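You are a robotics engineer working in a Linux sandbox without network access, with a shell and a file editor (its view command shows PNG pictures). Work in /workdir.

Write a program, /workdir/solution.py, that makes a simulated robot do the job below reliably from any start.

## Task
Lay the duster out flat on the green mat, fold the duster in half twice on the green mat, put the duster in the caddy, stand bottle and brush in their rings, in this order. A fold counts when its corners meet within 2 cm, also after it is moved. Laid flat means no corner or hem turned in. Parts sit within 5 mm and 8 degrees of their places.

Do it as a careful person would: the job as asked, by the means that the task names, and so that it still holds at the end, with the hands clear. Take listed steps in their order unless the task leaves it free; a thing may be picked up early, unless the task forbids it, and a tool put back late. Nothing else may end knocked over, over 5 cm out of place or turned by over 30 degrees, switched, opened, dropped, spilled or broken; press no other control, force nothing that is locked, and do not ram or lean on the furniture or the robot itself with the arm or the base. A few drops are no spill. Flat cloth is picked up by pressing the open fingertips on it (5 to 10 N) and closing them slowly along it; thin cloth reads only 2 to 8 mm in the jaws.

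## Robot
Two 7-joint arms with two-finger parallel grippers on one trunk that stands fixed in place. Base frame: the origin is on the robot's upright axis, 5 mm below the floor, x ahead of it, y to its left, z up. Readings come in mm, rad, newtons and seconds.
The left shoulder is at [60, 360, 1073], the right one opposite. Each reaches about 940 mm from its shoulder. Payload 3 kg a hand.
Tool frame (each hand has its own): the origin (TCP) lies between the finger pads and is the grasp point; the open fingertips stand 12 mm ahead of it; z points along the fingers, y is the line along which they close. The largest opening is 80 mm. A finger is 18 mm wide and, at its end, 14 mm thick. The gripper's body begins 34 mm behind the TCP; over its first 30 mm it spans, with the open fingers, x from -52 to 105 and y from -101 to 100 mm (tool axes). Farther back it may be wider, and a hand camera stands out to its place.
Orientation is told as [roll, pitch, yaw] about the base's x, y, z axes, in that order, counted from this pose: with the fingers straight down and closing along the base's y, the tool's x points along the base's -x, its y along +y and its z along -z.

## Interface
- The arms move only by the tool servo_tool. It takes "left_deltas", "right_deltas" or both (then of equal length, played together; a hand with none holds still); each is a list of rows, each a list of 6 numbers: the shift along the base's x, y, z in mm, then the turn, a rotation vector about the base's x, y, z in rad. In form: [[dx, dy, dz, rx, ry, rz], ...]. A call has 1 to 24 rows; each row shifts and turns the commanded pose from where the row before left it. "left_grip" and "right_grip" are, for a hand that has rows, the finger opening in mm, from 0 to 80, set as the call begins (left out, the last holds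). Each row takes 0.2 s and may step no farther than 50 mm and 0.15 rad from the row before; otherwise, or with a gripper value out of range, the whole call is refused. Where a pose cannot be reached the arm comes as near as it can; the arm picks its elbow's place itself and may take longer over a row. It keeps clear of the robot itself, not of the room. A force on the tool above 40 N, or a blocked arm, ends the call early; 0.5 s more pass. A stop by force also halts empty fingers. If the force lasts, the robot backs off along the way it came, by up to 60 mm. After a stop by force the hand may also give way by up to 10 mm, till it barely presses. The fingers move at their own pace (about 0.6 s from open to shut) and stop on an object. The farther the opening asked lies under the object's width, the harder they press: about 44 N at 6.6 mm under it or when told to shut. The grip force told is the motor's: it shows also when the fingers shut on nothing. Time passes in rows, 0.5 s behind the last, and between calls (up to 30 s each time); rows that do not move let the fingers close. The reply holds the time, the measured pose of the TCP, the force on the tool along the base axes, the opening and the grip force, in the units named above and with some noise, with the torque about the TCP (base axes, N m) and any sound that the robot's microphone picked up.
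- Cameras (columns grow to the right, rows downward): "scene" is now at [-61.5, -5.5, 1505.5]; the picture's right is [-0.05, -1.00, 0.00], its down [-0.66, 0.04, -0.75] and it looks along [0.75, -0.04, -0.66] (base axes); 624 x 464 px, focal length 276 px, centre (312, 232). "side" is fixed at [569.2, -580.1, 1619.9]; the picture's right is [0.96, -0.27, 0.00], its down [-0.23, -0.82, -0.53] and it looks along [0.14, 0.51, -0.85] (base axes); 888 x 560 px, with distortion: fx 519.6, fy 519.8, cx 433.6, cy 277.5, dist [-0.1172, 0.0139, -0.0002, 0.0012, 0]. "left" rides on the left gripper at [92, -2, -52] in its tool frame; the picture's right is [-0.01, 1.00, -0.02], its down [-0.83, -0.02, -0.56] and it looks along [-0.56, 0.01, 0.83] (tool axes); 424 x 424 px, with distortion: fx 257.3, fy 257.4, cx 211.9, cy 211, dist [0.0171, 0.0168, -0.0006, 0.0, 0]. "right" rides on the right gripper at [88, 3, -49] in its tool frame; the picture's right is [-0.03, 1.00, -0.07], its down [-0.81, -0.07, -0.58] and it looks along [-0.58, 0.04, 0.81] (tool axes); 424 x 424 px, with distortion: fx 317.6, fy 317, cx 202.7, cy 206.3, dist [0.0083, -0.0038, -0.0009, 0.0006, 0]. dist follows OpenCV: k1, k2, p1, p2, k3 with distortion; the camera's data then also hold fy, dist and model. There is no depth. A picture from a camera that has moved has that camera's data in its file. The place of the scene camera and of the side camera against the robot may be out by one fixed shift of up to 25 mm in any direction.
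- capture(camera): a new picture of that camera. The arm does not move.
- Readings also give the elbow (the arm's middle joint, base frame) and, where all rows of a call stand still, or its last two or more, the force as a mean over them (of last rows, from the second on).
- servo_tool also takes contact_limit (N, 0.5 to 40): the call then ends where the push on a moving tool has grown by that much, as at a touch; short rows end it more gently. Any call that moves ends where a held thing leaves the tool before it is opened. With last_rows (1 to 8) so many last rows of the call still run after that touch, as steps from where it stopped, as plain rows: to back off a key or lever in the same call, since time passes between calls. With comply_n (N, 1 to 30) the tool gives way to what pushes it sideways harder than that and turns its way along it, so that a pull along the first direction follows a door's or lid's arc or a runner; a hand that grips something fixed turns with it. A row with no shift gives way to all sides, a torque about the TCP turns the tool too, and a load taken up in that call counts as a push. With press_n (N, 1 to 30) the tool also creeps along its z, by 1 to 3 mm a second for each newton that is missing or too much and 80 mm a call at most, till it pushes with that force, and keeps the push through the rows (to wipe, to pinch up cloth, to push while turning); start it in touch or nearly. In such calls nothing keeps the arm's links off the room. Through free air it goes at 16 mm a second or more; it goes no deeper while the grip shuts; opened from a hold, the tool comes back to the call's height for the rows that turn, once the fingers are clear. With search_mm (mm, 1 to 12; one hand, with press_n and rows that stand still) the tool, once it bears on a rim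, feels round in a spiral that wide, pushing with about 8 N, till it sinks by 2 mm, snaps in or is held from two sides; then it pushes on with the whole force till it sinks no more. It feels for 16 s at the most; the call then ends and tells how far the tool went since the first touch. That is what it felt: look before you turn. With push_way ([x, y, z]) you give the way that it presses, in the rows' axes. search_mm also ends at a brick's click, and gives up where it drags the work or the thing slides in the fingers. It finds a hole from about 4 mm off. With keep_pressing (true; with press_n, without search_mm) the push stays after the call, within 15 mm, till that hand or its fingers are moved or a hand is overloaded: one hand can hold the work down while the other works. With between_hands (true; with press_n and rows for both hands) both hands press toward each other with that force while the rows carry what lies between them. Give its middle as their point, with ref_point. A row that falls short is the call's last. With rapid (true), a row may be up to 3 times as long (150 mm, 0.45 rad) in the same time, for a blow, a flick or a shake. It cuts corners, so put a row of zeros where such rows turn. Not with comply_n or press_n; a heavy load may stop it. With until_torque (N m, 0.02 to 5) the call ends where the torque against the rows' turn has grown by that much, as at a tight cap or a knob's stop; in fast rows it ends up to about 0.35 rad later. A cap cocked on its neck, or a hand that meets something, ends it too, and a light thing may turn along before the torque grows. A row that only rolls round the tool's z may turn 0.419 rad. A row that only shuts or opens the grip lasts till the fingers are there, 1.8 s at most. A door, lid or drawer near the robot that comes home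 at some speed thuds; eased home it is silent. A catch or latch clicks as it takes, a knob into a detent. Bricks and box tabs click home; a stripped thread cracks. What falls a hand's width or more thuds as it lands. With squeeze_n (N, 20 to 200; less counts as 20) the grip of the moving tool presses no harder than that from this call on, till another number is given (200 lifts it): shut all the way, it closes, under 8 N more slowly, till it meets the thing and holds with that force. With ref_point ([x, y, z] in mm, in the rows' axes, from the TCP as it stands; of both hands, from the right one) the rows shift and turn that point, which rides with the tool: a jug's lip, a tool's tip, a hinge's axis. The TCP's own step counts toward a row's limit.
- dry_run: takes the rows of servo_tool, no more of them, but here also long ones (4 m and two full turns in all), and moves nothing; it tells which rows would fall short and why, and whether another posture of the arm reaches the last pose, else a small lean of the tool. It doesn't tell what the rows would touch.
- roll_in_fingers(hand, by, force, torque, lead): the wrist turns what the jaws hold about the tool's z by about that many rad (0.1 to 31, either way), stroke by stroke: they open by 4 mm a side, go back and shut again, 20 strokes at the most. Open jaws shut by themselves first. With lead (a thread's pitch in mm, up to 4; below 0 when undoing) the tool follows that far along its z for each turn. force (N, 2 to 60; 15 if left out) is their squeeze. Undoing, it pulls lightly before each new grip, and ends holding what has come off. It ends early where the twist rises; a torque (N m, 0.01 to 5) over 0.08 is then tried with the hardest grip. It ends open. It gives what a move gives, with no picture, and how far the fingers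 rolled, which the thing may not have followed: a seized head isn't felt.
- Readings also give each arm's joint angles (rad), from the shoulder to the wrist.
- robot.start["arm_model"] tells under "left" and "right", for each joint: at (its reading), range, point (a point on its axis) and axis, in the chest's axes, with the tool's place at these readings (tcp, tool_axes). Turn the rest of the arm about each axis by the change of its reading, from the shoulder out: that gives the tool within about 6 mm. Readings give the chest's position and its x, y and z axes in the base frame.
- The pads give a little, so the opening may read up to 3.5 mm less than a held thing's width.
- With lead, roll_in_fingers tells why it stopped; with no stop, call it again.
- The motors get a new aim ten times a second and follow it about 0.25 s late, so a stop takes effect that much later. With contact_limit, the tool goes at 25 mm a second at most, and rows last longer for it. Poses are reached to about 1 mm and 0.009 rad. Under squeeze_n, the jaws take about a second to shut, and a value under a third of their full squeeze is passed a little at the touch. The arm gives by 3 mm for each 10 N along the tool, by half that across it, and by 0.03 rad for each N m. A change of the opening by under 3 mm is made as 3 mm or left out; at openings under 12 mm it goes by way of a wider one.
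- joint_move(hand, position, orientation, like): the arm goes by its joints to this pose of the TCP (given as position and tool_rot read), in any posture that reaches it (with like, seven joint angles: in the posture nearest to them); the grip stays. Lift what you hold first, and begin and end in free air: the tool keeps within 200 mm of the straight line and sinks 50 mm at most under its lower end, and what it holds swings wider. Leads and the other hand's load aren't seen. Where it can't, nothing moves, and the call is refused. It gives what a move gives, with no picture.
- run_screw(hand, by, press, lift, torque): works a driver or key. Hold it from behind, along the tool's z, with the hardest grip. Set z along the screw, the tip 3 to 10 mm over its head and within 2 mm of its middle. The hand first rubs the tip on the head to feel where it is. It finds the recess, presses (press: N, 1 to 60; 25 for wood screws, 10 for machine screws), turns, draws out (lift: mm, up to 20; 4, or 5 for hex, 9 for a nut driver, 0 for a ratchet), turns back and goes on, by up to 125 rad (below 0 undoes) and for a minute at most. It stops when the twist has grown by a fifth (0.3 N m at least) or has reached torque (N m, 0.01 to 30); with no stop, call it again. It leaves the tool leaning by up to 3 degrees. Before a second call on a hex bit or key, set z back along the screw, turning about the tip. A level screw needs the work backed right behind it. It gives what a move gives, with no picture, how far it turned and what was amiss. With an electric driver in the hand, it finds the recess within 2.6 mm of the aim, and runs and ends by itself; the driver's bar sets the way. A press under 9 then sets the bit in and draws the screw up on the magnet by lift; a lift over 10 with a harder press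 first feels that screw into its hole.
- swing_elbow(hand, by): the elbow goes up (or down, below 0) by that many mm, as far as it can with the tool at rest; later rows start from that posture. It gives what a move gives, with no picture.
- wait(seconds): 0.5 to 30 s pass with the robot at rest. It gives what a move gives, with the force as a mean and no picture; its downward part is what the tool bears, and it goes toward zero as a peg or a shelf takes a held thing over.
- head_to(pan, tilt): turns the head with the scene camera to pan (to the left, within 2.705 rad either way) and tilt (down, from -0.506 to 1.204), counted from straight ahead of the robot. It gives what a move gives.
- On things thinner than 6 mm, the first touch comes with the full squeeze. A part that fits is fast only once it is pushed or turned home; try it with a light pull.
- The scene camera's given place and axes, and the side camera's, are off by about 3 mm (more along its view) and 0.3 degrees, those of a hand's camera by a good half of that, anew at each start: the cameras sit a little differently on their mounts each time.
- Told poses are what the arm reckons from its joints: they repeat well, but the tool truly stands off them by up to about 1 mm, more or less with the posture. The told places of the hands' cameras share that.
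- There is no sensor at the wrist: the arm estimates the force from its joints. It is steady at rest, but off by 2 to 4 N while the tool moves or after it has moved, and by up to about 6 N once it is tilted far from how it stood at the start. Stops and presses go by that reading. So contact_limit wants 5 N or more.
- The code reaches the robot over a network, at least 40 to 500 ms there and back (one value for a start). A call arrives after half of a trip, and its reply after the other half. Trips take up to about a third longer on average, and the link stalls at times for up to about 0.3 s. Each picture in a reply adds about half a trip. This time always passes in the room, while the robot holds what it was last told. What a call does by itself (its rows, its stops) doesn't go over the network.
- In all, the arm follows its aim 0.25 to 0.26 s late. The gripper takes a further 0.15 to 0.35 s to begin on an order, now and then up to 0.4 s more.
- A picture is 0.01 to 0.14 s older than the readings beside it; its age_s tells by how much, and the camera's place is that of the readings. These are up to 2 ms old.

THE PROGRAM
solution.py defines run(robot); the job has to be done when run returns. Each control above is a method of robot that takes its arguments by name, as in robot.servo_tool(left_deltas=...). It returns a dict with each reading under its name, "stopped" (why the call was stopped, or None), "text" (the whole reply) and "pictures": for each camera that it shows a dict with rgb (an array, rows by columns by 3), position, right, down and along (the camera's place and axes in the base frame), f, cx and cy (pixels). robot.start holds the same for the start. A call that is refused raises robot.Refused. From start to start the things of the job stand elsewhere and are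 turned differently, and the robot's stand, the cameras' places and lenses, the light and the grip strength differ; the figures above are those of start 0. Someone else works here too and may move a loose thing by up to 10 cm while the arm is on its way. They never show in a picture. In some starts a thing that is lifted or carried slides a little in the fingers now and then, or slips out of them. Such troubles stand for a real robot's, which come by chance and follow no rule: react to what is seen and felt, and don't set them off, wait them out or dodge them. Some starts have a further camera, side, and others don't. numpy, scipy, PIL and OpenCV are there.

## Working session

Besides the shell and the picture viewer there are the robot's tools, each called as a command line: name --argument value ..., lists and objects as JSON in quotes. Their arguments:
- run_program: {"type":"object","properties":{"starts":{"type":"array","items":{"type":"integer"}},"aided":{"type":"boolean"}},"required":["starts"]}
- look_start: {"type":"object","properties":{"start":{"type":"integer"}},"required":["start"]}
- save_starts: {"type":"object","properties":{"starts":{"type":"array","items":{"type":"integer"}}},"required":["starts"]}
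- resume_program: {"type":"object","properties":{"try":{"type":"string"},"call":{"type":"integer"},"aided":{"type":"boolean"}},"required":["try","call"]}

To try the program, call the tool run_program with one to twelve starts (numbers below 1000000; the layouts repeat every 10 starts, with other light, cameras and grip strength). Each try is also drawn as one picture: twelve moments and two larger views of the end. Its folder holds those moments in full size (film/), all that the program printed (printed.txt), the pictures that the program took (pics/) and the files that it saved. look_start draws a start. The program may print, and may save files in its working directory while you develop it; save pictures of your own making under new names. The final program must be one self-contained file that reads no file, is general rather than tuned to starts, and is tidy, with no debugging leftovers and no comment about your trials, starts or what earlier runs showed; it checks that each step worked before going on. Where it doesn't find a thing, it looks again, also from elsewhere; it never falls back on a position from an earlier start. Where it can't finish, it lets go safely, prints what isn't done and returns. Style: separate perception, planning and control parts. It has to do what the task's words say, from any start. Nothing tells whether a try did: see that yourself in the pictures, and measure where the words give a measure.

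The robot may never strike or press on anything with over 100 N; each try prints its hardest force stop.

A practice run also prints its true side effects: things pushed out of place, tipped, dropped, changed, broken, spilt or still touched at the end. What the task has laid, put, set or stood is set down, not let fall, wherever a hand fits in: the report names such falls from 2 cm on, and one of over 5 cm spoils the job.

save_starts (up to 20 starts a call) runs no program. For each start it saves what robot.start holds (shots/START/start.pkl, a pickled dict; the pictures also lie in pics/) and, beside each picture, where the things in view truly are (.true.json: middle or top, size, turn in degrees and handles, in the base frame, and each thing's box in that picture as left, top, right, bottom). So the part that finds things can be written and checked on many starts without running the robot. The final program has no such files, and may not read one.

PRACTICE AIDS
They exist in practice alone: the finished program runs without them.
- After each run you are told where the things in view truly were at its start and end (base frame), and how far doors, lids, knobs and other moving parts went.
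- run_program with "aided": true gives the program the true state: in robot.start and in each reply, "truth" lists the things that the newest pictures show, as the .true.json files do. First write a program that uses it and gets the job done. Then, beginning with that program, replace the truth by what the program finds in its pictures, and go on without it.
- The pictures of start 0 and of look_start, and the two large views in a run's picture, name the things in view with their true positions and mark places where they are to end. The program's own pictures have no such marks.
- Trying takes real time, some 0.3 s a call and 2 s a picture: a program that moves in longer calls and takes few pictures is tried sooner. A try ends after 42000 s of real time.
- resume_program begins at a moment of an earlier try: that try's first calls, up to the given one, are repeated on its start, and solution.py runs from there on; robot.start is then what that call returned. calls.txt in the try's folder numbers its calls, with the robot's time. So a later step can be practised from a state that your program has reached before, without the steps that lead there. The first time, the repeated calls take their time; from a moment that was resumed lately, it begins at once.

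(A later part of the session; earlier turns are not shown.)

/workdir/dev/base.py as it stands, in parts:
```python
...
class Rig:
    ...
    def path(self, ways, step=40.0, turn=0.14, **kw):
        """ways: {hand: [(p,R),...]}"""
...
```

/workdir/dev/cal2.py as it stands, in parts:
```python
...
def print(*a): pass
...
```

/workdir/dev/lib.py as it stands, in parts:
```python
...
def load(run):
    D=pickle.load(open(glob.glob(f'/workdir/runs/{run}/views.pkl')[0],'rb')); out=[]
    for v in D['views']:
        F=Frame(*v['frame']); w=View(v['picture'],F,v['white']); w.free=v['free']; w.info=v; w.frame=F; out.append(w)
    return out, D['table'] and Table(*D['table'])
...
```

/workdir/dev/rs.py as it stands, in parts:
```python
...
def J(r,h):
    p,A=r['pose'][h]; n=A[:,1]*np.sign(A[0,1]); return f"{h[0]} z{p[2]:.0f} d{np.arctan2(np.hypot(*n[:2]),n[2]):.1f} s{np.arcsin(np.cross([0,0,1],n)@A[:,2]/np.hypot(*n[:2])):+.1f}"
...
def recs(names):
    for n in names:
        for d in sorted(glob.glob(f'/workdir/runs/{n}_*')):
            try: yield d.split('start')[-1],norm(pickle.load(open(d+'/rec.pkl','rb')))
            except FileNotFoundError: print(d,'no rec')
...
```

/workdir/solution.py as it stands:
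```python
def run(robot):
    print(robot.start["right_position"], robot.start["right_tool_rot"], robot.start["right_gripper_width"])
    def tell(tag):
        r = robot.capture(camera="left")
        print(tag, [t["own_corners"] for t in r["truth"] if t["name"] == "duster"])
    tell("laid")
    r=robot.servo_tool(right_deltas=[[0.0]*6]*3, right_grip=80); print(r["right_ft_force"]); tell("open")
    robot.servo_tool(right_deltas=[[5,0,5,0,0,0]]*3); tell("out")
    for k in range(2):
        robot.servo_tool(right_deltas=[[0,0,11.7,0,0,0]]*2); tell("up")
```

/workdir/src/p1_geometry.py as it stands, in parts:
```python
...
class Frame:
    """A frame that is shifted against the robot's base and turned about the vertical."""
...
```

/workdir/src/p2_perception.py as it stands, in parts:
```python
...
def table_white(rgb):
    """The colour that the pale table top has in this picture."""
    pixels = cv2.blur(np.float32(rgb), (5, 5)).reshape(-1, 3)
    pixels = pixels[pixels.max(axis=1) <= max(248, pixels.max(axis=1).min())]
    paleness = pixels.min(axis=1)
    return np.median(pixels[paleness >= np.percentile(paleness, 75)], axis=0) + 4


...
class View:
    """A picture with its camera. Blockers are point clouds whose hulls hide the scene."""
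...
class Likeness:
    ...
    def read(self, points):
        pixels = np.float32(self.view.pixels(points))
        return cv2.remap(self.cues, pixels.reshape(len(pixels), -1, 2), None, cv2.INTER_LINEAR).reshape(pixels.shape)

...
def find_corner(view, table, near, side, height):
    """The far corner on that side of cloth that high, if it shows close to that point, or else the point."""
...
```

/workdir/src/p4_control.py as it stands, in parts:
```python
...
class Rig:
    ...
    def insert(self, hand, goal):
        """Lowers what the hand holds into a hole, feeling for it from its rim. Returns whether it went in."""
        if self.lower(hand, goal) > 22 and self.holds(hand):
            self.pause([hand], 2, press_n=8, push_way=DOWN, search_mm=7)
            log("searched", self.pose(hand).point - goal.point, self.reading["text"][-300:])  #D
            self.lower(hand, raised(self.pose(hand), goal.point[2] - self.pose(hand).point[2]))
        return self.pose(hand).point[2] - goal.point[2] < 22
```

View /workdir/tmp/a.png

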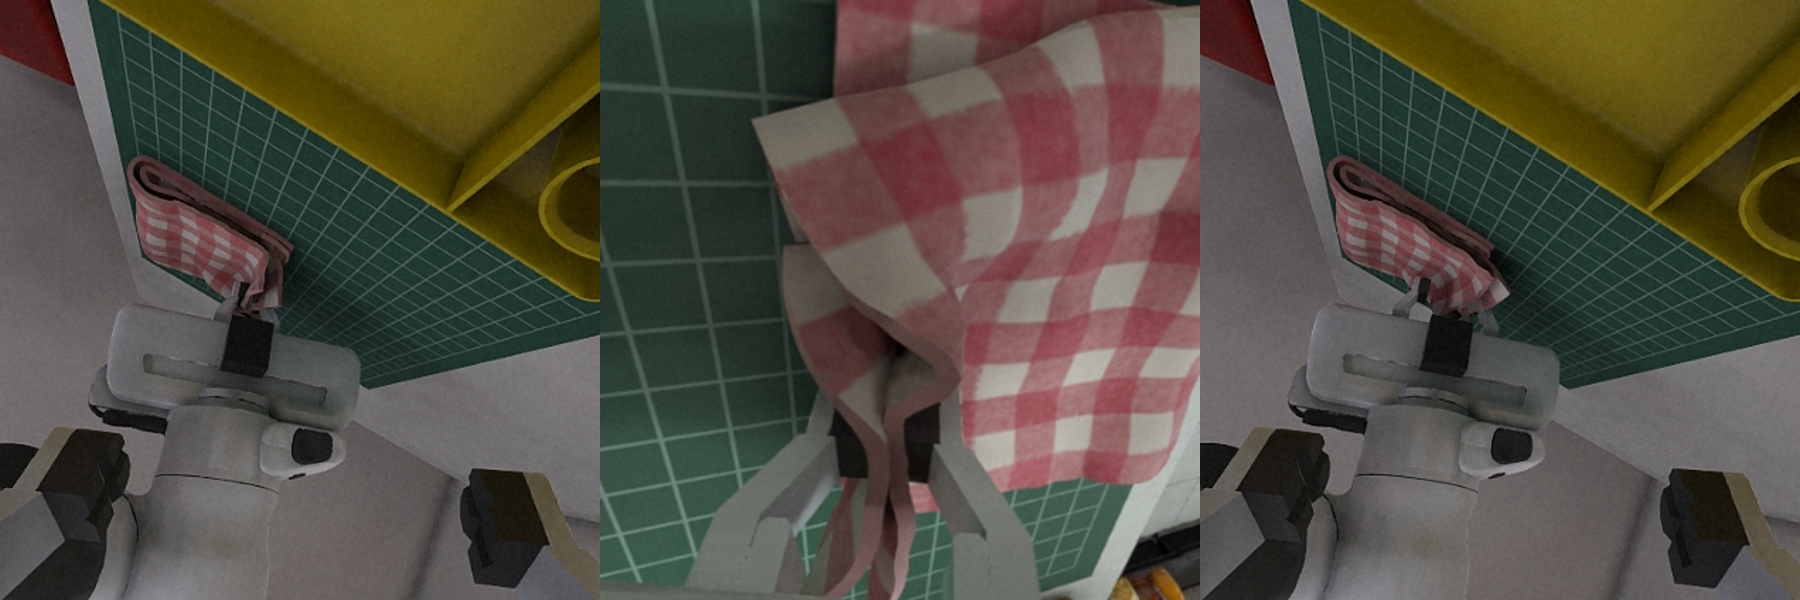

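```bash
cd /workdir && python dev/dec.py 062 057 | sed -n '/^188 z/,/^sd/p' | head -30; sed -n 327,380p src/p2_perception.py; cat dev/mp.py; cat dev/lib.py | head -60; grep -h table runs/062*/log.txt | head -3
```

```text
188 z42 d1.9 s-0.2 held +19,+55 err -4,-6 miss -6,-6 drag +1,+1 t-x +23,+61 | +7,+7 +7,+9 +2,+10 =12/21
190 z41 d1.9 s-0.2 held +19,+47 err -6,+0 miss -10,-1 drag +3,+2 t-x +23,+56 | +15,-1 +2,+7 +4,+2 =16/20
191 z42 d1.7 s-0.2 held +12,+50 err -4,-5 miss -5,-14 drag +1,+0 t-x +25,+56 | +11,+7 +8,+10 +8,+8 =13/21
192 z43 d1.9 s-0.2 held +12,+52 err -3,-3 miss -7,-14 drag +1,+0 t-x +21,+55 | +6,+2 +7,+13 +5,+3 =14/19
193 z42 d1.9 s-0.2 held +8,+48 err -3,-1 miss -1,-6 drag +1,+0 t-x +21,+55 | +10,+2 +9,+9 +11,+7 =13/22
194 z41 d1.9 s-0.2 held +15,+52 err -1,-2 miss -2,-4 drag +1,+1 t-x +22,+59 | +8,+7 +8,+16 +9,+7 =18/22
195 z42 d1.9 s-0.2 held +17,+52 err -1,-1 miss -6,-4 drag +2,+0 t-x +24,+57 | +6,+6 +8,+11 +6,+9 =14/21
196 z42 d1.9 s-0.2 held +22,+49 err -2,-1 miss -12,-2 drag +1,+1 t-x +33,+59 | +7,+7 +15,+13 +12,+9 =20/23
197 z43 d1.9 s-0.2 held +18,+47 err -5,-3 miss -12,-6 drag +2,+0 t-x +32,+58 | +12,+8 +13,+13 +10,+10 =18/22
199 z41 d1.9 s-0.2 held +11,+48 err -2,-1 miss -1,+4 drag +2,+0 t-x +17,+59 | +5,+6 +5,+9 +2,+7 =10/20
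180 z40 d1.9 s-0.2 held +8,+48 err -3,-3 miss -2,-4 drag +1,+0 t-x +19,+57 | +9,+6 +4,+6 +3,+2 =11/18
181 z42 d1.7 s-0.2 held +12,+49 err -2,-2 miss -2,-4 drag +4,+1 t-x +27,+58 | +6,+4 +5,+5 +1,+4 =7/20
182 z42 d1.9 s-0.2 held +15,+51 err -1,+1 miss -9,-12 drag +1,+1 t-x +23,+57 | +4,+0 +3,+9 +1,+6 =10/19
183 z42 d1.9 s-0.2 held +20,+54 err -1,+7 miss -5,+6 drag +1,+0 t-x +25,+62 | +7,-7 +14,+6 +2,+10 =18/20
184 z41 d1.9 s-0.2 held +21,+52 err -3,+5 miss -12,+2 drag +2,+1 t-x +34,+59 | +7,-2 +8,+5 +6,+7 =10/20
185 z43 d1.9 s-0.2 held +20,+51 err -3,+4 miss -8,+4 drag +2,+0 t-x +29,+54 | +10,-2 +11,+1 +4,-0 =11/20
186 z44 d1.9 s-0.2 held +18,+52 err -2,+2 miss -8,-12 drag +2,+2 t-x +37,+55 | +8,-1 +18,+5 +13,+5 =18/23
187 z42 d1.9 s-0.2 held +23,+49 err -4,-1 miss -12,+2 drag +0,+1 t-x +28,+53 | +9,-1 +8,-6 +3,-0 =9/19
189 z43 d1.9 s-0.2 held +13,+56 err -0,+0 miss -2,-4 drag +1,-0 t-x +20,+61 | +0,-1 +7,+7 -1,+9 =11/19
mean +16,+51,-3,-1,-6,-4,+2,+1,+25,+57,+8,+3,+8,+8,+5,+6
sd [4.4 2.5 1.5 3.1 3.8 5.8 0.8 0.7 5.4 2.5 3.1 4.2 4.1 4.7 4.1 3.3]
def duster_mask(chart, table):
    """The red checks, and the pale ones between them. Beyond the table, deeper reds belong to other things."""
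    red, on_table = chart.mask("red"), chart.grid[..., 0] > table.edge + 5
    if (red & on_table).any():
        depth = chart.redness - chart.light
        foreign = depth > np.percentile(depth[red & on_table], 92) + 0.2
        red &= on_table | ~chart.morph(foreign, cv2.MORPH_DILATE, 2)
    red = chart.morph(red, cv2.MORPH_OPEN, 2) & (chart.grid[..., 0] > table.edge - 60)
    on_mat = (np.abs(chart.grid - chart.drawn(np.zeros(2), 0.0)) < table.mat_half * chart.scale(0.0) - 7).all(axis=2)
    pale = on_mat & chart.seen & ~chart.mask("green") & ~chart.morph(chart.mask("yellow"), cv2.MORPH_DILATE, 4)
    pale = chart.morph(pale, cv2.MORPH_OPEN, 3) & chart.morph(red, cv2.MORPH_DILATE, 24)
    return chart.morph(red | pale, cv2.MORPH_CLOSE, 15)


def find_duster(views, table, near, half, height):
    """The outline on which all the views agree, a point to each mm, or None."""
    charts = [Chart(view, near, half, height) for view in views]
    masks = [duster_mask(chart, table) for chart in charts]
    agreed = np.all([mask | ~chart.seen for mask, chart in zip(masks, charts)], axis=0) & np.any(masks, axis=0)
    borders = charts[0].outlines(agreed, 6000)
    show(charts, borders[:1])  #D
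    return resampled(np.vstack([borders[0][::3], borders[0][:1]]), 1.0) if borders else None


def find_corner(view, table, near, side, height):
    """The far corner on that side of cloth that high, if it shows close to that point, or else the point."""
    chart, outward = Chart(view, near, 80.0, 0.0, cell=0.5), np.array([1.0, side])
    points = chart.grid[duster_mask(chart, table) & chart.seen & (length(chart.grid - near) < 48)]
    if not len(points):
        return near
    tip = points[(points @ outward).argmax()]
    foot = (points[length(points - tip) < 2.25 * height] * outward).max(axis=0) * outward
    top = view.eye[:2] + (foot - view.eye[:2]) / chart.scale(1.5 * height)
    corner = np.minimum(foot * outward, top * outward) * outward
    show([chart], [corner + box_points(np.arange(-3, 4), np.arange(-3, 4), [0])[:, :2] / 2], "c")  #D
    return corner if length(tip - near) < 45 and chart.in_sight(tip[None])[0] else near


def middle(outline):
    moments = cv2.moments(np.float32(outline))
    return np.array([moments["m10"], moments["m01"]]) / moments["m00"]


def near_hem(outline, y):
    """The outline's least x around that y."""
    aside = np.abs(outline[:, 1] - y)
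    return outline[aside < aside.min() + 14, 0].min()


def side_hem(outline, x, side):
    """The y of the outline's left (side 1) or right (side -1) border around that x."""
    return -side * near_hem(outline[:, ::-1] * (-side, 1), x)


import sys,glob,os
from PIL import Image,ImageDraw
d=glob.glob(f'/workdir/runs/{sys.argv[1]}')[0]+'/pics/'; a,b=int(sys.argv[2]),int(sys.argv[3]); s=int(sys.argv[4]) if len(sys.argv)>4 else 300
N=[n for n in sorted(os.listdir(d)) if n.endswith('.png') and 'scene' not in n and 'side' not in n and a<=int(n[:3])<=b]
c=1500//s; W=Image.new('RGB',(c*s,s*((len(N)+c-1)//c)))
for i,n in enumerate(N):
    m=Image.open(d+n).convert('RGB').resize((s,s)); ImageDraw.Draw(m).text((3,3),n[:-4],fill=(255,255,0)); W.paste(m,(s*(i%c),s*(i//c)))
W.save('/workdir/tmp/a.png'); print(len(N))
import os,sys,glob,pickle,time,builtins; os.chdir('/workdir/tmp')
exec("".join(open(f).read()+"\n" for f in sorted(glob.glob('/workdir/src/p*.py'))))
np.set_printoptions(precision=2,suppress=True,linewidth=220,legacy='1.25')
def log(*a):
    if '-v' in sys.argv: print('   ',*a)
def show(*a): pass
def load(run):
    D=pickle.load(open(glob.glob(f'/workdir/runs/{run}/views.pkl')[0],'rb')); out=[]
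    for v in D['views']:
        F=Frame(*v['frame']); w=View(v['picture'],F,v['white']); w.free=v['free']; w.info=v; w.frame=F; out.append(w)
    return out, D['table'] and Table(*D['table'])
import json
def world(s):
    S=pickle.load(open(f'/workdir/shots/{s}/start.pkl','rb')); T={}
    for f in glob.glob(f'/workdir/shots/{s}/pics/*.true.json'):
        t=json.load(open(f))
        for x in (t.get('things',t) if isinstance(t,dict) else t): T[x['name']+('_top' if 'top' in x else '')]=x
    m=T['green mat_top']; F=Frame(m['top'],np.radians(m['yaw']+90))
    P=Planner({h:Arm(S['arm_model'][h],S['chest position'],F) for h in HANDS},-210.)
    c=F.from_base(T['caddy']['centre'])[:2]; y=np.radians(T['caddy']['yaw']+90)-F.yaw
    C=Caddy(c,y,c-BAY_OFFSET*towards(y),[Ring(c+spin(RING_OFFSET*(1,k),y),r) for k,r in((1,30),(-1,26))]); P.note_caddy(C)
    parts={p:F.from_base(T[n]['centre'])[:2] for p,n in((BOTTLE,'shelf cleaner bottle'),(BRUSH,'round shelf brush'))}
    for p in parts: P.note_part(p,parts[p])
    return P,C,parts,F
def jaws(plan):
    z=plan.poses[0].axes[:,2]; e=plan.poses[-1].axes[:,2]
    return f"{plan.hand[0]} sk{np.arcsin(z[1]):+.1f} cam{'L' if plan.poses[0].axes[1,0]>0 else 'R'} dip{np.arctan2(-e[2],e[0]):.1f}"
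[  27/ 33.6] table [-209.35402878151234, -208.61340138114625] [179.  209.5]
[  25/ 30.8] table [-211.22412567173635, -211.03421799759312] [180. 210.]
[  30/ 38.9] table [-208.69928514846472, -211.50456740333033] [180.  209.5]
```

```bash
cd /workdir && python - <<'E'
from PIL import Image
fs=['runs/063_start226/pics/'+n+'.png' for n in ('214_right','222_left','224_left')]
ims=[Image.open(f).resize((600,600)) for f in fs]
W=Image.new('RGB',(1800,600))
for i,m in enumerate(ims): W.paste(m,(600*i,0))
W.save('tmp/a.png')
E
```

```text
(no output)
```

View /workdir/tmp/a.png

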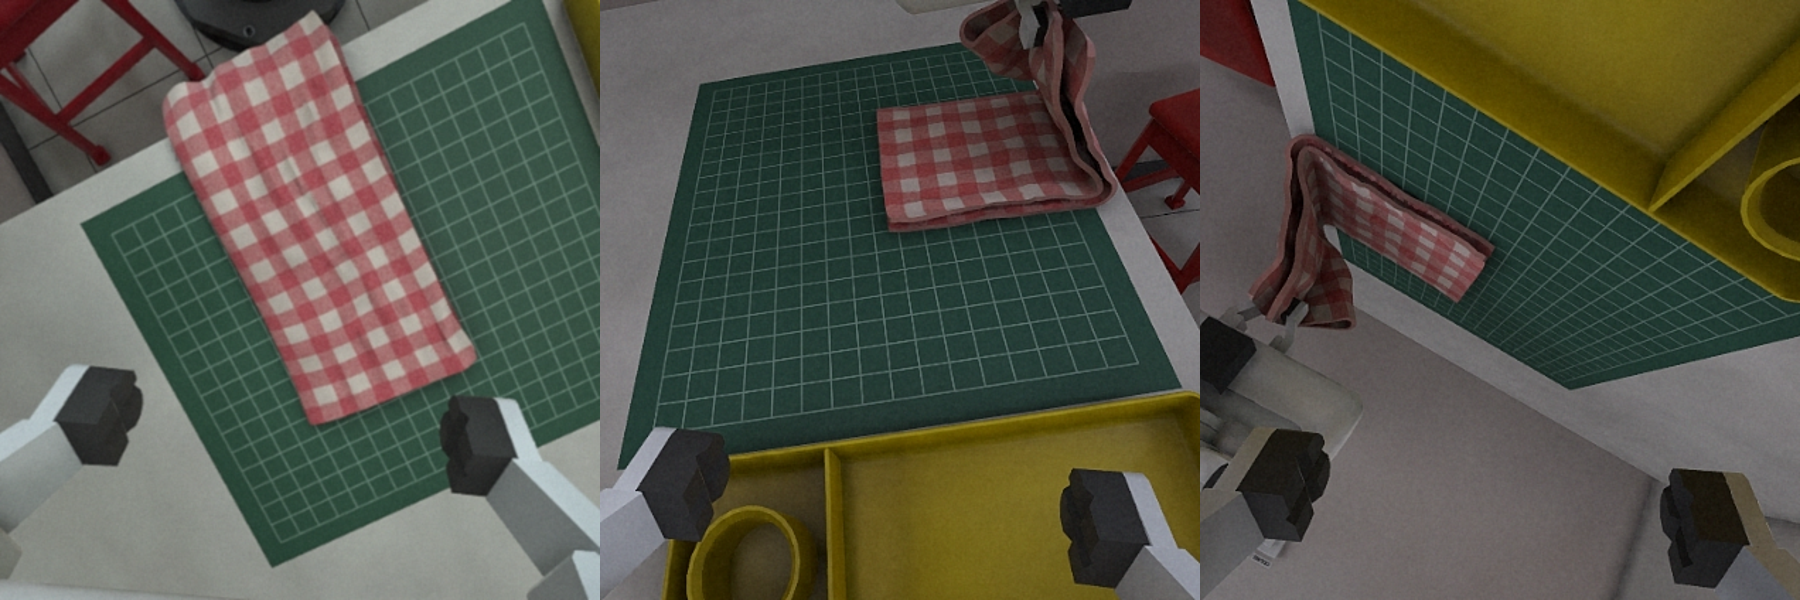

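```bash
cd /workdir && cat runs/063_start226/pics/224_left.json; sed -n 5,98p src/p2_perception.py; cat > tmp/c226.py <<'E'
import sys; sys.path.insert(0,'/workdir/dev')
exec(open('/workdir/dev/lib.py').read())
from PIL import Image
def pic(n):
    d='/workdir/runs/063_start226/pics/'+n; p=json.load(open(d+'.json')); p['rgb']=np.array(Image.open(d+'.png').convert('RGB')); return p
F=Frame((775,-153,731),0.); T=Table(-210.,np.array([180,210.]))
for wn in ('026_left','029_left','192_left'):
  w=table_white(pic(wn)['rgb']); print(w)
  for n,h in (('222_left',8),('224_left',4)):
    v=View(pic(n),F,w); e=np.array([-13.5,50.]); print(n,find_corner(v,T,e,1,h)-e, v.eye)
E
python tmp/c226.py
```

```text
{"position": [759.3, 221.1, 897.8], "right": [0.8595, 0.2399, -0.4514], "down": [0.5083, -0.3074, 0.8045], "along": [0.0541, -0.9208, -0.3861], "f": 311.8, "cx": 209.5, "cy": 203.0, "fy": 312.6, "dist": [-0.0331, 0.0083, -0.0, -0.001, 0], "model": "radial", "age_s": 0.041}def table_white(rgb):
    """The colour that the pale table top has in this picture."""
    pixels = cv2.blur(np.float32(rgb), (5, 5)).reshape(-1, 3)
    pixels = pixels[pixels.max(axis=1) <= max(248, pixels.max(axis=1).min())]
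    paleness = pixels.min(axis=1)
    return np.median(pixels[paleness >= np.percentile(paleness, 75)], axis=0) + 4


def colours(rgb, white):
    """Redness, yellowness and light, as log ratios against the table top."""
    red, green, blue = np.log((rgb + 4) / white).transpose(2, 0, 1)
    return red - green, green - blue, (red + green) / 2


class View:
    """A picture with its camera. Blockers are point clouds whose hulls hide the scene."""

    def __init__(self, picture, frame, white, blockers=()):
        self.picture, self.white = picture, white
        self.eye = frame.from_base(picture["position"])
        self.axes = frame.axes.T @ np.c_[picture["right"], picture["down"], picture["along"]]
        self.rgb = cv2.GaussianBlur(np.float32(picture["rgb"]), (0, 0), 0.6)
        self.free = np.ones(self.rgb.shape[:2], np.uint8)
        for points in blockers:
            cv2.fillConvexPoly(self.free, cv2.convexHull(np.int32(self.pixels(points))), 0)

    def pixels(self, points):
        picture = self.picture
        local = (points - self.eye) @ self.axes
        depth = np.maximum(local[..., 2], 1.0)
        x, y = local[..., 0] / depth, local[..., 1] / depth
        k1, k2, p1, p2, k3 = picture.get("dist", np.zeros(5))
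        r2 = np.minimum(x * x + y * y, 3.0)
        scale = 1 + r2 * (k1 + r2 * (k2 + r2 * k3))
        column = x * scale + 2 * p1 * x * y + p2 * (r2 + 2 * x * x)
        row = y * scale + 2 * p2 * x * y + p1 * (r2 + 2 * y * y)
        return np.stack([picture["f"] * column + picture["cx"],
                         picture.get("fy", picture["f"]) * row + picture["cy"]], axis=-1).clip(-5000, 5000)


class Chart:
    """A view redrawn on a level plane. Rows run along x."""

    def __init__(self, view, centre, half, height, cell=1.0):
        self.view, self.height, self.cell = view, height, cell
        self.corner = np.asarray(centre, float)[:2] - half
        xs, ys = (np.arange(0, 2 * h, cell) for h in np.broadcast_to(half, 2))
        self.grid = self.corner + np.stack(np.meshgrid(xs, ys, indexing="ij"), axis=-1)
        pixels = np.float32(view.pixels(np.dstack([self.grid, np.full(self.grid.shape[:2], height)])))
        self.seen = cv2.remap(view.free, pixels, None, cv2.INTER_NEAREST) > 0
        rgb = cv2.remap(view.rgb, pixels, None, cv2.INTER_LINEAR, borderMode=cv2.BORDER_REPLICATE)
        self.rgb = rgb  #D
        self.redness, self.yellowness, self.light = colours(rgb, view.white)

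    def mask(self, colour):
        red, yellow = self.redness, self.yellowness
        return self.seen & {
            "green": (red < -0.16) & (yellow > 0.3 * red - 0.03),
            "yellow": (yellow > 0.36) & (yellow > 1.8 * red) & (red > -0.16),
            "red": (red > 0.2) & (yellow < 0.55 * red + 0.05),
            "blue": (red < -0.25) & (yellow < -0.15),
            "wood": (red > 0.05) & (yellow > 0.03) & (red + yellow > 0.2) & (yellow < 0.8),
        }[colour]

    def morph(self, mask, operation, radius):
        size = 2 * max(1, round(radius / self.cell)) + 1
        disc = cv2.getStructuringElement(cv2.MORPH_ELLIPSE, (size, size))
        return cv2.morphologyEx(np.uint8(mask), operation, disc) > 0

    def outlines(self, mask, least_area):
        """Outer borders of the mask's patches, the largest first."""
        contours = cv2.findContours(np.uint8(mask), cv2.RETR_EXTERNAL, cv2.CHAIN_APPROX_NONE)[0]
        borders = [self.corner + self.cell * contour[:, 0, ::-1] for contour in contours]
        return sorted((border for border in borders if area(border) >= least_area), key=area, reverse=True)

    def inside(self, polygon):
        cells = np.int32(np.round((polygon - self.corner) / self.cell))[:, ::-1]
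        return cv2.fillPoly(np.zeros(self.seen.shape, np.uint8), [np.ascontiguousarray(cells)], 1) > 0

    def sample(self, layer, points):
        return map_coordinates(np.float32(layer), np.moveaxis((points - self.corner) / self.cell, -1, 0), order=1)

    def in_sight(self, points):
        """Which of the points lie clear of the picture's border and of the fingers."""
        return self.sample(self.morph(np.pad(self.seen[1:-1, 1:-1], 1), cv2.MORPH_ERODE, 3), points) > 0.5

    def scale(self, height):
        """How much larger than life the chart draws what lies at that height."""
        return (self.view.eye[2] - self.height) / (self.view.eye[2] - height)

    def drawn(self, points, height):
        """Where the chart draws points that lie at that height."""
        return self.view.eye[:2] + (points - self.view.eye[:2]) * self.scale(height)

[137.32 135.   137.48]
222_left [3.26 3.  ] [-15.6 282.6 277.8]
224_left [-0.08  4.  ] [-15.7 374.1 166.8]
[135.76 133.2  135.24]
222_left [3.26 3.  ] [-15.6 282.6 277.8]
224_left [-0.08  4.  ] [-15.7 374.1 166.8]
[114.72 103.28 102.84]
222_left [3.26 2.5 ] [-15.6 282.6 277.8]
224_left [-0.56  3.5 ] [-15.7 374.1 166.8]
```

```bash
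cd /workdir && ls -lt --time-style=+%d_%H:%M dev | awk '{print $6,$7}' | head -60 | tr '\n' ';'; echo; for f in hv4 nc3; do echo "== $f"; cat dev/$f.py | cut -c1-260; done; cat tmp/y1.py | cut -c1-260; ls -d runs/*/ | cut -d/ -f2 | cut -d_ -f1 | uniq -c | tail -28 | tr '\n' ';'
```

```text
 ;04_12:17 mp.py;04_11:57 pat.py;04_11:11 x11.py;04_11:10 ev.py;04_10:26 lc.py;04_10:26 reg5.py;04_10:25 reg4.py;04_10:25 fit.py;04_10:25 st.py;04_10:25 f2.py;04_10:07 t11.py;04_10:07 reg2.py;04_10:06 hv4.py;04_10:06 reg3.py;04_10:05 z.py;04_10:03 t10.py;04_09:56 reg.py;04_09:20 dec.py;04_09:20 dec14.py;04_09:20 dec13.py;04_09:19 dec12.py;04_09:19 dec11.py;04_09:19 dec10.py;04_09:18 dec9.py;04_09:18 dec8.py;04_09:18 dec7.py;04_09:01 x10.py;04_08:59 dec6.py;04_08:59 dec5.py;04_08:58 dec4.py;04_08:58 dec3.py;04_08:57 hv3.py;04_08:57 dec2.py;04_08:57 dec1.py;04_08:31 nc3.py;04_08:28 nc2.py;04_08:28 rs.py;04_08:10 t9.py;04_08:09 hv2.py;04_07:55 nc.py;04_07:55 x9.py;04_07:55 hv.py;04_07:21 x8.py;04_07:19 tail.py;04_07:18 f1opts.py;04_07:09 x7.py;04_07:09 cv.py;04_07:08 reg1.py;04_06:37 x6.py;04_06:35 fp.py;04_06:34 stv.py;04_06:32 mkset.py;04_06:20 x4.py;04_06:00 x3.py;04_05:56 x5.py;04_05:52 sq.py;04_05:19 reach.py;04_04:51 f1.py;04_04:51 fs.py;
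== hv4
exec(open('/workdir/dev/lib.py').read())
sys.path.insert(0,'/workdir/dev'); import rs
ims=[]
for run in sys.argv[1:]:
  for s,R in rs.recs([run]):
    if 'miss2' not in R: continue
    V,T=load(f'{run}_start{s}'); r=R['miss2']; v=V[r['view']-1]; C=r['C']; K=3
    im=np.ascontiguousarray(np.uint8((v.picture['rgb']/v.white*190).clip(0,255))[...,::-1]); im=cv2.resize(im,None,fx=K,fy=K,interpolation=cv2.INTER_CUBIC)
    px=lambda p:tuple(int((x+.5)*K) for x in v.pixels(p))
    for k,c in enumerate(((255,0,0),(0,255,255),(255,0,255),(0,0,0))): cv2.circle(im,px(C[k]),3,c,1)
    u,w=px(C[1]); im=np.pad(im,((200,200),(200,200),(0,0)))[w+80:w+320,u+80:u+320].copy(); cv2.putText(im,s,(3,14),0,0.5,(255,255,255)); ims.append(im)
    print(s,'eye',rs.I(v.eye-C[1]),'c0-c1',rs.I(C[0]-C[1]),'seen-c1',rs.I(r['seen']['left']-C[1,:2]) if 'seen' in r else '')
cv2.imwrite('/workdir/tmp/hv.png',np.vstack([np.hstack(ims[i:i+5]) for i in range(0,len(ims),5)]))
== nc3
exec(open('/workdir/dev/lib.py').read()); __name__='x'; exec(open('/workdir/dev/rs.py').read())
rows=[]
for n in sys.argv[1:]:
  for s,r in recs([n]):
    if 'fold1' not in r: continue
    V,T=load(f'{n}_start{s}'); v=V[r['scoop1']['view']-1]; m=r['miss1']; lane=np.mean([r['scoop1']['pose'][h][0][1] for h in HANDS])
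    o=find_duster([v],T,np.array([T.edge+75,lane]),280.,SHEET.height)
    for k,(h,i) in enumerate((('right',0),('left',3))):
        y=r['scoop1']['pose'][h][0][1]
        rows.append([k,near_hem(o,y)-T.edge,-near_hem(o*(-1,1),y)-T.edge-DUSTER_SIDE,r['scoop1']['pose'][h][0][0]-r['scoop1']['C'][i,0] if 0 else m['C'][i,2]-m['pose'][h][0][2],m['misses'][k][0],int(s)])
D=np.array(rows); np.save('/workdir/tmp/h.npy',D)
for k in (0,1):
    d=D[D[:,0]==k]; print(d.mean(0)[1:5],d.std(0)[1:5]); print(np.corrcoef(d[:,1:5].T)[:2].round(2))
print(D[D[:,1]>-20.5].round().astype(int).tolist())
import sys; sys.path[:0]=['/workdir/dev','/workdir/tmp']
from final_063 import *
from rs import *
def mk(v):
    F=Frame(*v['frame']); V=View(v['picture'],F,v['white']); V.free=v['free']; return V,F
T=[];O=[]
for run in ['053','056','057','062']+sys.argv[1:]:
  for s,r in recs([run]):
    if 'fold1' not in r or s=='171': continue
    W=pickle.load(open(f'/workdir/runs/{run}_start{s}/views.pkl','rb')); v=W['views'][r['scoop1']['view']-1]; V,F=mk(v); table=Table(*W['table'])
    C=F.from_base(np.array(v['truth']['duster']['own_corners'])); C=C[[int((C[:,:2]@d).argmax()) for d in ((-1,-1),(1,-1),(1,1),(-1,1))]]
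    hm=lambda k:np.mean([r[k]['pose'][h][0][1] for h in HANDS]); n=lambda C:C[[0,3],1].mean(); f=lambda C:C[[1,2],1].mean()
    o=find_duster([V],table,C[:,:2].mean(0),280.,LAYER)
    sh=lambda x:np.mean([side_hem(o,table.edge+x,k) for k in (1,-1)])
    M=r['miss1']; seen=np.mean([M['seen'][h][1] for h in HANDS])
    row=[n(C)-hm('scoop1'),n(r['scoop1']['C'])-n(C),n(r['release1']['C'])-hm('release1')-n(r['scoop1']['C'])+hm('scoop1'),n(r['fold1']['C'])-n(r['release1']['C']),f(M['C'])-seen,f(r['fold1']['C'])-f(M['C']),seen-hm('miss1'),n(r['fold1']['C'])-hm('release1'),n(
    T.append(row); O.append([sh(x)-hm('scoop1') for x in (-12,5,45,70,100,150)]+[hm('release1')-hm('miss1')])
    print(s,np.array(row),np.array(O[-1]))
T=np.array(T);O=np.array(O); print('pre, scoop, carry, fall, farerr, fardrag, miss, t-y, gap'); print(T.mean(0),T.std(0)); np.savez('/workdir/tmp/y1.npz',T=T,O=O)
need=O[:,-1]-T[:,-1]
for name,X in (('miss',T[:,[6]]),('miss+45',np.c_[T[:,6],O[:,2]]),('miss+70',np.c_[T[:,6],O[:,3]]),('all',np.c_[T[:,6],O[:,[0,2,3,4,5]]]),('miss+truepre',T[:,[6,0]]),('truemiss',(T[:,6]+T[:,4])[:,None]),('true both',np.c_[T[:,6]+T[:,4],T[:,0]])):
    X=np.c_[np.ones(len(X)),X]; c=np.linalg.lstsq(X,need,rcond=None)[0]; print(name,c.round(2).tolist(),round((X@c-need).std(),2))
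      4 039;      1 040;      2 041;     10 042;     10 043;     10 044;      6 045;      6 046;     10 047;      1 048;     10 049;     10 050;     10 051;     10 052;     10 053;     10 054;      1 055;     10 056;     10 057;      1 058;     10 059;      1 060;      1 061;     10 062;     10 063;      1 064;      1 065;      1 066;
```

```bash
cd /workdir && python tmp/opt.py; python dev/dec.py 062 057 | sed -n '1,44p'; python dev/dec.py 062 057 | tail -22
```

```text
057 [  0.7   0.2   4.2   1.   -7.    0.9  -0.   -5.5  -0.1  -5.4 -14.8  -5.7]
062 [  2.2   2.1  -0.1   3.7  -7.8  -0.5   2.9  -3.4  -3.8  -3.2 -15.   -6.5]
[3.  3.4 4.6 3.6 3.7 3.2 4.5 3.7 5.3 5.3 4.7 4.3]
resid gain [-0.5 -8.8] [-0.1 -2.5]
[-5.5  2.5 -3.4  9.8  4.1] [2.5 2.8] 0.43625
[-6.  -0.5 -0.5  7.5  3.6] [1.2 6.4] 0.51395
[-6.5  3.  -0.5 10.   4.5] [3.3 3.2] 0.4307
[-6.5  3.  -0.5 11.5  7.5] [11.2  3.8] 0.4173
188 r z28 d1.9 s-0.2 held +11,+28 err +6 miss +1,+8 drag +4,+0 t-x +23 gap +8,-6,+17
188 l z28 d1.7 s+0.0 held +13,+27 err +1 miss -6,+0 drag +0,+0 t-x +27 gap -2,-6,+10
190 r z30 d1.9 s-0.2 held +11,+29 err +6 miss -3,+7 drag +6,+0 t-x +17 gap -3,-14,+25
190 l z28 d1.5 s+0.0 held +12,+18 err +6 miss +1,-4 drag +2,-1 t-x +30 gap +6,-13,+12
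191 r z29 d1.9 s-0.2 held +11,+28 err +4 miss +1,+6 drag +3,+0 t-x +25 gap +9,-12,+7
191 l z28 d1.9 s+0.0 held +9,+24 err -0 miss +2,-4 drag +1,+0 t-x +20 gap -2,-6,+8
192 r z28 d1.9 s-0.2 held +8,+24 err +4 miss +2,+4 drag +3,+1 t-x +21 gap +2,-5,+5
192 l z28 d1.5 s-0.0 held +9,+22 err +8 miss +5,+0 drag +2,+0 t-x +30 gap +9,-7,+11
193 r z28 d1.9 s+0.2 held +6,+31 err +7 miss +2,-3 drag +5,+0 t-x +19 gap +2,-10,+7
193 l z36 d1.3 s-0.2 held +5,+22 err +3 miss -0,-4 drag +0,-1 t-x +34 gap -1,-10,+6
194 r z29 d1.9 s-0.2 held +9,+25 err +7 miss +4,+10 drag +5,+0 t-x +22 gap +7,-7,+15
194 l z28 d1.5 s+0.0 held +9,+27 err +7 miss +6,+1 drag +3,+0 t-x +31 gap +6,-4,+11
195 r z29 d1.9 s+0.4 held +10,+27 err +5 miss +3,+4 drag +4,+0 t-x +21 gap +6,-5,+14
195 l z37 d1.3 s+0.0 held +8,+26 err +5 miss +1,+2 drag +0,+0 t-x +34 gap +2,-10,+8
196 r z28 d1.9 s-0.2 held +17,+23 err +7 miss -3,+2 drag +3,+0 t-x +22 gap +6,-5,+20
196 l z28 d1.5 s-0.0 held +12,+25 err +5 miss -2,-2 drag -0,+0 t-x +30 gap +3,-8,+10
197 r z28 d1.9 s-0.2 held +16,+25 err +7 miss +1,+9 drag +3,+0 t-x +24 gap +10,-11,+13
197 l z27 d1.7 s-0.0 held +12,+25 err +5 miss -2,+1 drag -0,+0 t-x +27 gap +4,-6,+10
199 r z27 d1.9 s-0.2 held +10,+25 err +6 miss -0,-6 drag +3,-0 t-x +24 gap +7,-6,+7
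199 l z36 d1.3 s+0.0 held +6,+24 err +4 miss +2,-9 drag +0,+0 t-x +34 gap +1,-6,+8
180 r z29 d1.9 s-0.2 held +13,+24 err +6 miss +1,+6 drag +1,+0 t-x +24 gap +7,-10,+7
180 l z28 d1.5 s-0.0 held +8,+26 err +6 miss +3,-2 drag +2,+0 t-x +29 gap +4,-6,+11
181 r z28 d1.9 s-0.2 held +17,+22 err +3 miss -7,+9 drag +1,+1 t-x +27 gap +3,-5,+16
181 l z28 d1.9 s+0.0 held +8,+27 err +5 miss +2,-2 drag +3,-0 t-x +21 gap +2,-3,+8
182 r z29 d1.9 s-0.2 held +7,+26 err +6 miss +5,+8 drag +5,+0 t-x +18 gap -1,-3,+22
182 l z28 d1.5 s+0.0 held +8,+28 err +6 miss +5,+2 drag +4,-1 t-x +28 gap +4,-9,+12
183 r z28 d1.9 s+0.2 held +13,+27 err +2 miss -8,+0 drag +2,-0 t-x +20 gap -7,-7,+15
183 l z37 d1.3 s-0.2 held +12,+25 err +4 miss -5,-2 drag +0,+0 t-x +37 gap +0,-8,+9
184 r z29 d1.9 s-0.2 held +6,+28 err +4 miss +4,+6 drag +4,+0 t-x +16 gap -5,-5,+19
184 l z37 d1.3 s-0.0 held +11,+27 err +0 miss -3,+2 drag +0,-1 t-x +36 gap -1,-9,+9
185 r z29 d1.9 s+0.4 held +2,+29 err +6 miss +4,+10 drag +5,-1 t-x +16 gap -2,-10,+16
185 l z38 d1.3 s+0.0 held +11,+20 err +4 miss -2,+5 drag +0,-1 t-x +36 gap +2,-13,+9
186 r z28 d1.9 s-0.2 held +14,+26 err +2 miss -4,+8 drag +5,-1 t-x +22 gap -3,-6,+25
186 l z27 d1.5 s+0.0 held +17,+25 err +4 miss -8,+4 drag +1,-1 t-x +30 gap +0,-9,+8
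187 r z28 d1.9 s-0.2 held +9,+30 err +5 miss +3,+14 drag +6,+0 t-x +19 gap -2,-8,+21
187 l z28 d1.7 s+0.0 held +13,+20 err +1 miss -6,+2 drag +0,+0 t-x +27 gap -1,-12,+8
189 r z28 d1.9 s-0.2 held +16,+19 err +4 miss -7,+0 drag +1,+0 t-x +24 gap -0,+1,+9
189 l z37 d1.3 s-0.0 held +11,+30 err +2 miss -5,-4 drag -1,+1 t-x +37 gap -1,-4,+8
mean +11,+25,+5,-0,+2,+2,-0,+26,+2,-7,+12
sd [3.4 3.1 1.9 4.  5.2 2.  0.5 6.1 4.1 3.1 5.3]
188 z42 d1.9 s-0.2 held +19,+55 err -4,-6 miss -6,-6 drag +1,+1 t-x +23,+61 | +7,+7 +7,+9 +2,+10 =12/21
190 z41 d1.9 s-0.2 held +19,+47 err -6,+0 miss -10,-1 drag +3,+2 t-x +23,+56 | +15,-1 +2,+7 +4,+2 =16/20
191 z42 d1.7 s-0.2 held +12,+50 err -4,-5 miss -5,-14 drag +1,+0 t-x +25,+56 | +11,+7 +8,+10 +8,+8 =13/21
192 z43 d1.9 s-0.2 held +12,+52 err -3,-3 miss -7,-14 drag +1,+0 t-x +21,+55 | +6,+2 +7,+13 +5,+3 =14/19
sd [4.4 2.5 1.5 3.1 3.8 5.8 0.8 0.7 5.4 2.5 3.1 4.2 4.1 4.7 4.1 3.3]
188 edge +1,+2,+0,+2,-1,+4 stow -2,-8,-7,-7,-7,-7 | bay +5,+2 +0,+5 -6,+7 =13/22 off -4,+5 -0.02
190 edge +1,+3,-0,+5,-1,+5 stow +4,-9,+1,-15,+1,-11 | bay +21,-8 +3,-3 +4,-4 =22/25 off -1,-7 -0.01
191 edge -0,-1,+0,-2,-4,+2 stow -2,-5,-6,-6,-6,-9 | bay +9,+2 +2,+2 -2,+1 =11/19 off -0,+4 +0.01
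192 edge -1,+0,-0,+3,-5,+7 stow -0,-6,-4,-8,-3,-14 | bay +4,-3 +3,+7 -4,-4 =13/18 off +3,-7 -0.03
193 edge +1,-1,-1,+3,-4,+6 stow -3,-3,-6,-6,-9,-7 | bay +8,-2 +2,+6 -3,+6 =13/19 off +5,+4 -0.02
194 edge +3,+2,+2,+2,+1,+4 stow +4,-6,+1,-9,-1,-9 | bay +15,+3 +12,+9 +9,+2 =16/19 off +1,-3 -0.03
195 edge +1,+1,+0,+3,-3,+5 stow +1,-5,-3,-6,-3,-8 | bay +8,+2 +5,+8 +1,+6 =10/19 off -1,+3 -0.03
196 edge +1,-0,+0,+0,-2,+2 stow +1,-6,-2,-8,-2,-7 | bay +9,+0 +13,+5 +8,+3 =14/20 off -0,-1 -0.02
197 edge -0,+0,-0,+1,-3,+4 stow +0,-4,-5,-4,-1,-7 | bay +12,+4 +8,+10 +5,+7 =13/20 off +0,+1 +0.00
199 edge +0,+1,-0,+3,-1,+6 stow -4,-10,-9,-14,-9,-16 | bay +1,-3 -4,-3 -9,-3 =9/20 off +1,+4 -0.04
180 edge +2,+0,+0,+3,-4,+5 stow -7,-5,-10,-9,-7,-14 | bay +3,+2 -5,-0 -8,-7 =14/21 off -1,+3 -0.05
181 edge +1,+2,+0,+3,-2,+6 stow -3,-12,-4,-10,-8,-13 | bay +4,-6 +1,-2 -10,-3 =14/22 off -5,-1 -0.01
182 edge +3,+2,+1,+2,-0,+5 stow -2,-7,-2,-6,-6,-7 | bay +5,-5 +2,+5 -6,+4 =14/18 off -3,-1 -0.03
183 edge +0,+2,+1,+1,-1,+4 stow -0,-4,-4,-8,-4,-11 | bay +7,-10 +11,-0 -3,+4 =17/19 off +0,+1 -0.01
184 edge +1,+2,+0,+3,-1,+5 stow -1,-5,-4,-7,-9,-10 | bay +8,-5 +5,+2 -4,+1 =13/18 off -8,-1 -0.01
185 edge +1,+2,+0,+3,-1,+6 stow -2,-6,-7,-8,-7,-9 | bay +9,-6 +4,-4 -4,-3 =13/23 off -6,-3 -0.01
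186 edge -1,+1,-2,+2,-3,+3 stow +1,-7,-3,-11,-5,-10 | bay +8,-7 +13,-4 +5,-3 =14/21 off +2,+3 -0.03
187 edge +2,+2,-1,+4,-2,+4 stow +1,-9,-2,-14,-1,-13 | bay +11,-7 +5,-16 -0,-9 =17/24 off -5,-2 -0.03
189 edge +1,+1,+1,+3,-2,+5 stow -3,-10,-6,-10,-8,-16 | bay -2,-10 +2,+1 -10,-2 =12/19 off -1,+5 -0.08
mean -0,-6,-4,-6,-7,-6,+8,-3,+4,+1,-2,+0
sd [2.9 2.  3.1 2.6 3.5 2.7 4.9 4.4 5.  6.  5.6 4.7]
```

```bash
cd /workdir && cat > tmp/r1.py <<'E'
import sys; sys.path[:0]=['/workdir/dev']
from rs import *
def fit(name,X,y):
    X=np.c_[np.ones(len(y)),X]; c=np.linalg.lstsq(X,y,rcond=None)[0]; H=np.diag(X@np.linalg.pinv(X)); r=(X@c-y)/(1-H)
    print(f'{name:28s}',c.round(2).tolist(),'loo sd %.2f max %.1f'%(r.std(),np.abs(r).max()))
R=[(s,r) for s,r in recs(sys.argv[1:]) if 'fold2' in r and s!='171']; print(len(R))
g=lambda f:np.array([f(r) for s,r in R])
P=lambda k:g(lambda r:r[k]['pose']['right'][0]); C=lambda k:g(lambda r:r[k]['C'])
dip=g(lambda r:float(J(r['release2'],'right').split()[2][1:]))
miss=g(lambda r:r['miss2']['misses'][0]); shift=(P('release2')-P('miss2'))[:,:2]+np.c_[21*(1.9-dip),0*dip]
F=C('fold2'); 
for tag,gap in (('mean near-mean far',(F[:,[2,3]].mean(1)-F[:,[0,1]].mean(1))[:,:2]),('mean near-bottom',(F[:,[2,3]].mean(1)-F[:,1])[:,:2])):
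  need=shift-gap; print(tag,'gap sd',gap.std(0))
  for ax in (0,1):
    y=need[:,ax]; hm=C('miss2')-P('miss2')[:,None]; hr=C('release2')-P('release2')[:,None]; m=miss[:,[ax]]
    fit('miss',m,y); fit('true bottom',hm[:,1,[ax]],y); fit('true far both',hm[:,:2,ax],y)
    fit('miss+held@miss',np.c_[m,hm[:,2:,ax].mean(1),hm[:,2:,2].mean(1)],y)
    fit('miss+held3@miss',np.c_[m,hm[:,3,ax],hm[:,3,2]],y)
    fit('miss+held3@rel',np.c_[m,hr[:,3,ax],hr[:,3,2]],y)
    fit('true far+held3@rel',np.c_[hm[:,:2,ax],hr[:,3,ax],hr[:,3,2]],y)
E
python tmp/r1.py 056 057 062; grep -n "SECOND_ARC =\|^STRIP_LAP\|^SHEET_LAP" runs/05[2367]_start1?0/solution.py runs/062_start190/solution.py | cut -c6-170
```

```text
28
mean near-mean far gap sd [5.  3.9]
miss                         [121.76, 0.73] loo sd 36.55 max 70.5
true bottom                  [-20.33, 1.0] loo sd 5.86 max 11.1
true far both                [-22.43, 0.23, 0.78] loo sd 6.03 max 11.3
miss+held@miss               [135.92, -0.39, -1.08, -2.09] loo sd 35.88 max 71.9
miss+held3@miss              [145.62, 2.28, -1.75, 2.24] loo sd 37.51 max 93.0
miss+held3@rel               [67.64, 2.41, 3.61, -0.78] loo sd 35.92 max 81.2
true far+held3@rel           [-15.05, 0.16, 0.86, -0.51, -0.56] loo sd 3.18 max 8.1
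miss                         [-0.62, 0.42] loo sd 4.16 max 8.6
true bottom                  [-43.6, 0.78] loo sd 3.43 max 10.4
true far both                [-47.68, 0.4, 0.44] loo sd 2.99 max 7.8
miss+held@miss               [15.17, 0.39, -0.27, -0.11] loo sd 4.91 max 16.7
miss+held3@miss              [20.4, 0.39, -0.36, -0.15] loo sd 4.68 max 12.5
miss+held3@rel               [3.73, 0.41, -0.08, -0.05] loo sd 4.65 max 11.6
true far+held3@rel           [-10.47, 0.57, 0.24, -0.65, -0.05] loo sd 2.58 max 7.6
mean near-bottom gap sd [5.6 3.8]
miss                         [118.86, 0.83] loo sd 37.20 max 73.0
true bottom                  [-26.09, 1.02] loo sd 6.30 max 12.2
true far both                [-23.97, -0.23, 1.24] loo sd 6.45 max 11.9
miss+held@miss               [133.4, -0.37, -1.05, -2.19] loo sd 36.52 max 74.0
miss+held3@miss              [141.63, 2.5, -1.68, 2.36] loo sd 38.32 max 96.7
miss+held3@rel               [62.23, 2.64, 3.81, -0.77] loo sd 36.31 max 81.7
true far+held3@rel           [-16.19, -0.3, 1.32, -0.53, -0.61] loo sd 3.18 max 7.5
miss                         [-1.43, 0.54] loo sd 3.43 max 9.0
true bottom                  [-49.79, 0.88] loo sd 2.82 max 6.0
true far both                [-49.15, -0.06, 0.93] loo sd 2.96 max 7.6
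miss+held@miss               [7.71, 0.51, -0.18, 0.04] loo sd 4.02 max 13.6
miss+held3@miss              [29.28, 0.45, -0.54, -0.11] loo sd 3.82 max 13.0
miss+held3@rel               [14.41, 0.48, -0.29, -0.01] loo sd 3.81 max 11.9
true far+held3@rel           [-11.0, 0.1, 0.73, -0.67, -0.07] loo sd 2.51 max 7.5
052_start150/solution.py:635:SECOND_ARC = ((-286, 55, 0.85), (-250, 100, 1.2), (-190, 130, 1.5), (-121, 122, 1.6), (-44, 75, 1.7), (-22, 42, 1.9))
052_start150/solution.py:1286:SHEET_LAP = 7.5  # The upper layer is laid this far aside, as it will take the shorter way round the second fold.
053_start160/solution.py:644:SECOND_ARC = ((-286, 55, 0.85), (-250, 100, 1.2), (-190, 130, 1.5), (-121, 122, 1.6), (-69, 80, 1.7), (-16, 42, 1.9))
053_start160/solution.py:1298:SHEET_LAP, SHEET_GAINS = np.array([0.0, -6.0]), np.array([1.55, 0.75])
053_start160/solution.py:1299:STRIP_LAP, STRIP_GAINS = np.array([0.0, -1.0]), np.array([1.1, 0.4])
056_start170/solution.py:658:SECOND_ARC = ((-286, 55, 0.85), (-250, 100, 1.2), (-190, 130, 1.5), (-121, 122, 1.6), (-69, 80, 1.7), (-16, 42, 1.9))
056_start170/solution.py:1315:SHEET_LAP, SHEET_GAINS = np.array([0.5, -5.5]), np.array([1.55, 0.75])
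056_start170/solution.py:1316:STRIP_LAP, STRIP_GAINS = np.array([-2.0, 2.0]), np.array([1.3, 0.6])
057_start180/solution.py:644:SECOND_ARC = ((-286, 55, 0.85), (-250, 100, 1.2), (-190, 130, 1.5), (-121, 122, 1.6), (-44, 75, 1.7), (-22, 42, 1.9))
057_start180/solution.py:1301:SHEET_LAP, SHEET_GAINS = np.array([-0.5, -6.0]), np.array([1.55, 0.75])
057_start180/solution.py:1302:STRIP_LAP, STRIP_GAINS = np.array([7.5, 3.6]), np.array([1.7, 0.62])
062_start190/solution.py:645:SECOND_ARC = ((-286, 55, 0.85), (-250, 100, 1.2), (-190, 130, 1.5), (-121, 122, 1.6), (-44, 75, 1.7), (-22, 42, 1.9))
062_start190/solution.py:1313:SHEET_LAPS, SHEET_GAINS = {"left": (-0.5, -6.5), "right": (3.0, -6.5)}, np.array([1.55, 0.75])
062_start190/solution.py:1314:STRIP_LAP, STRIP_GAINS = (11.5, 7.5), np.array([1.7, 0.62])
```

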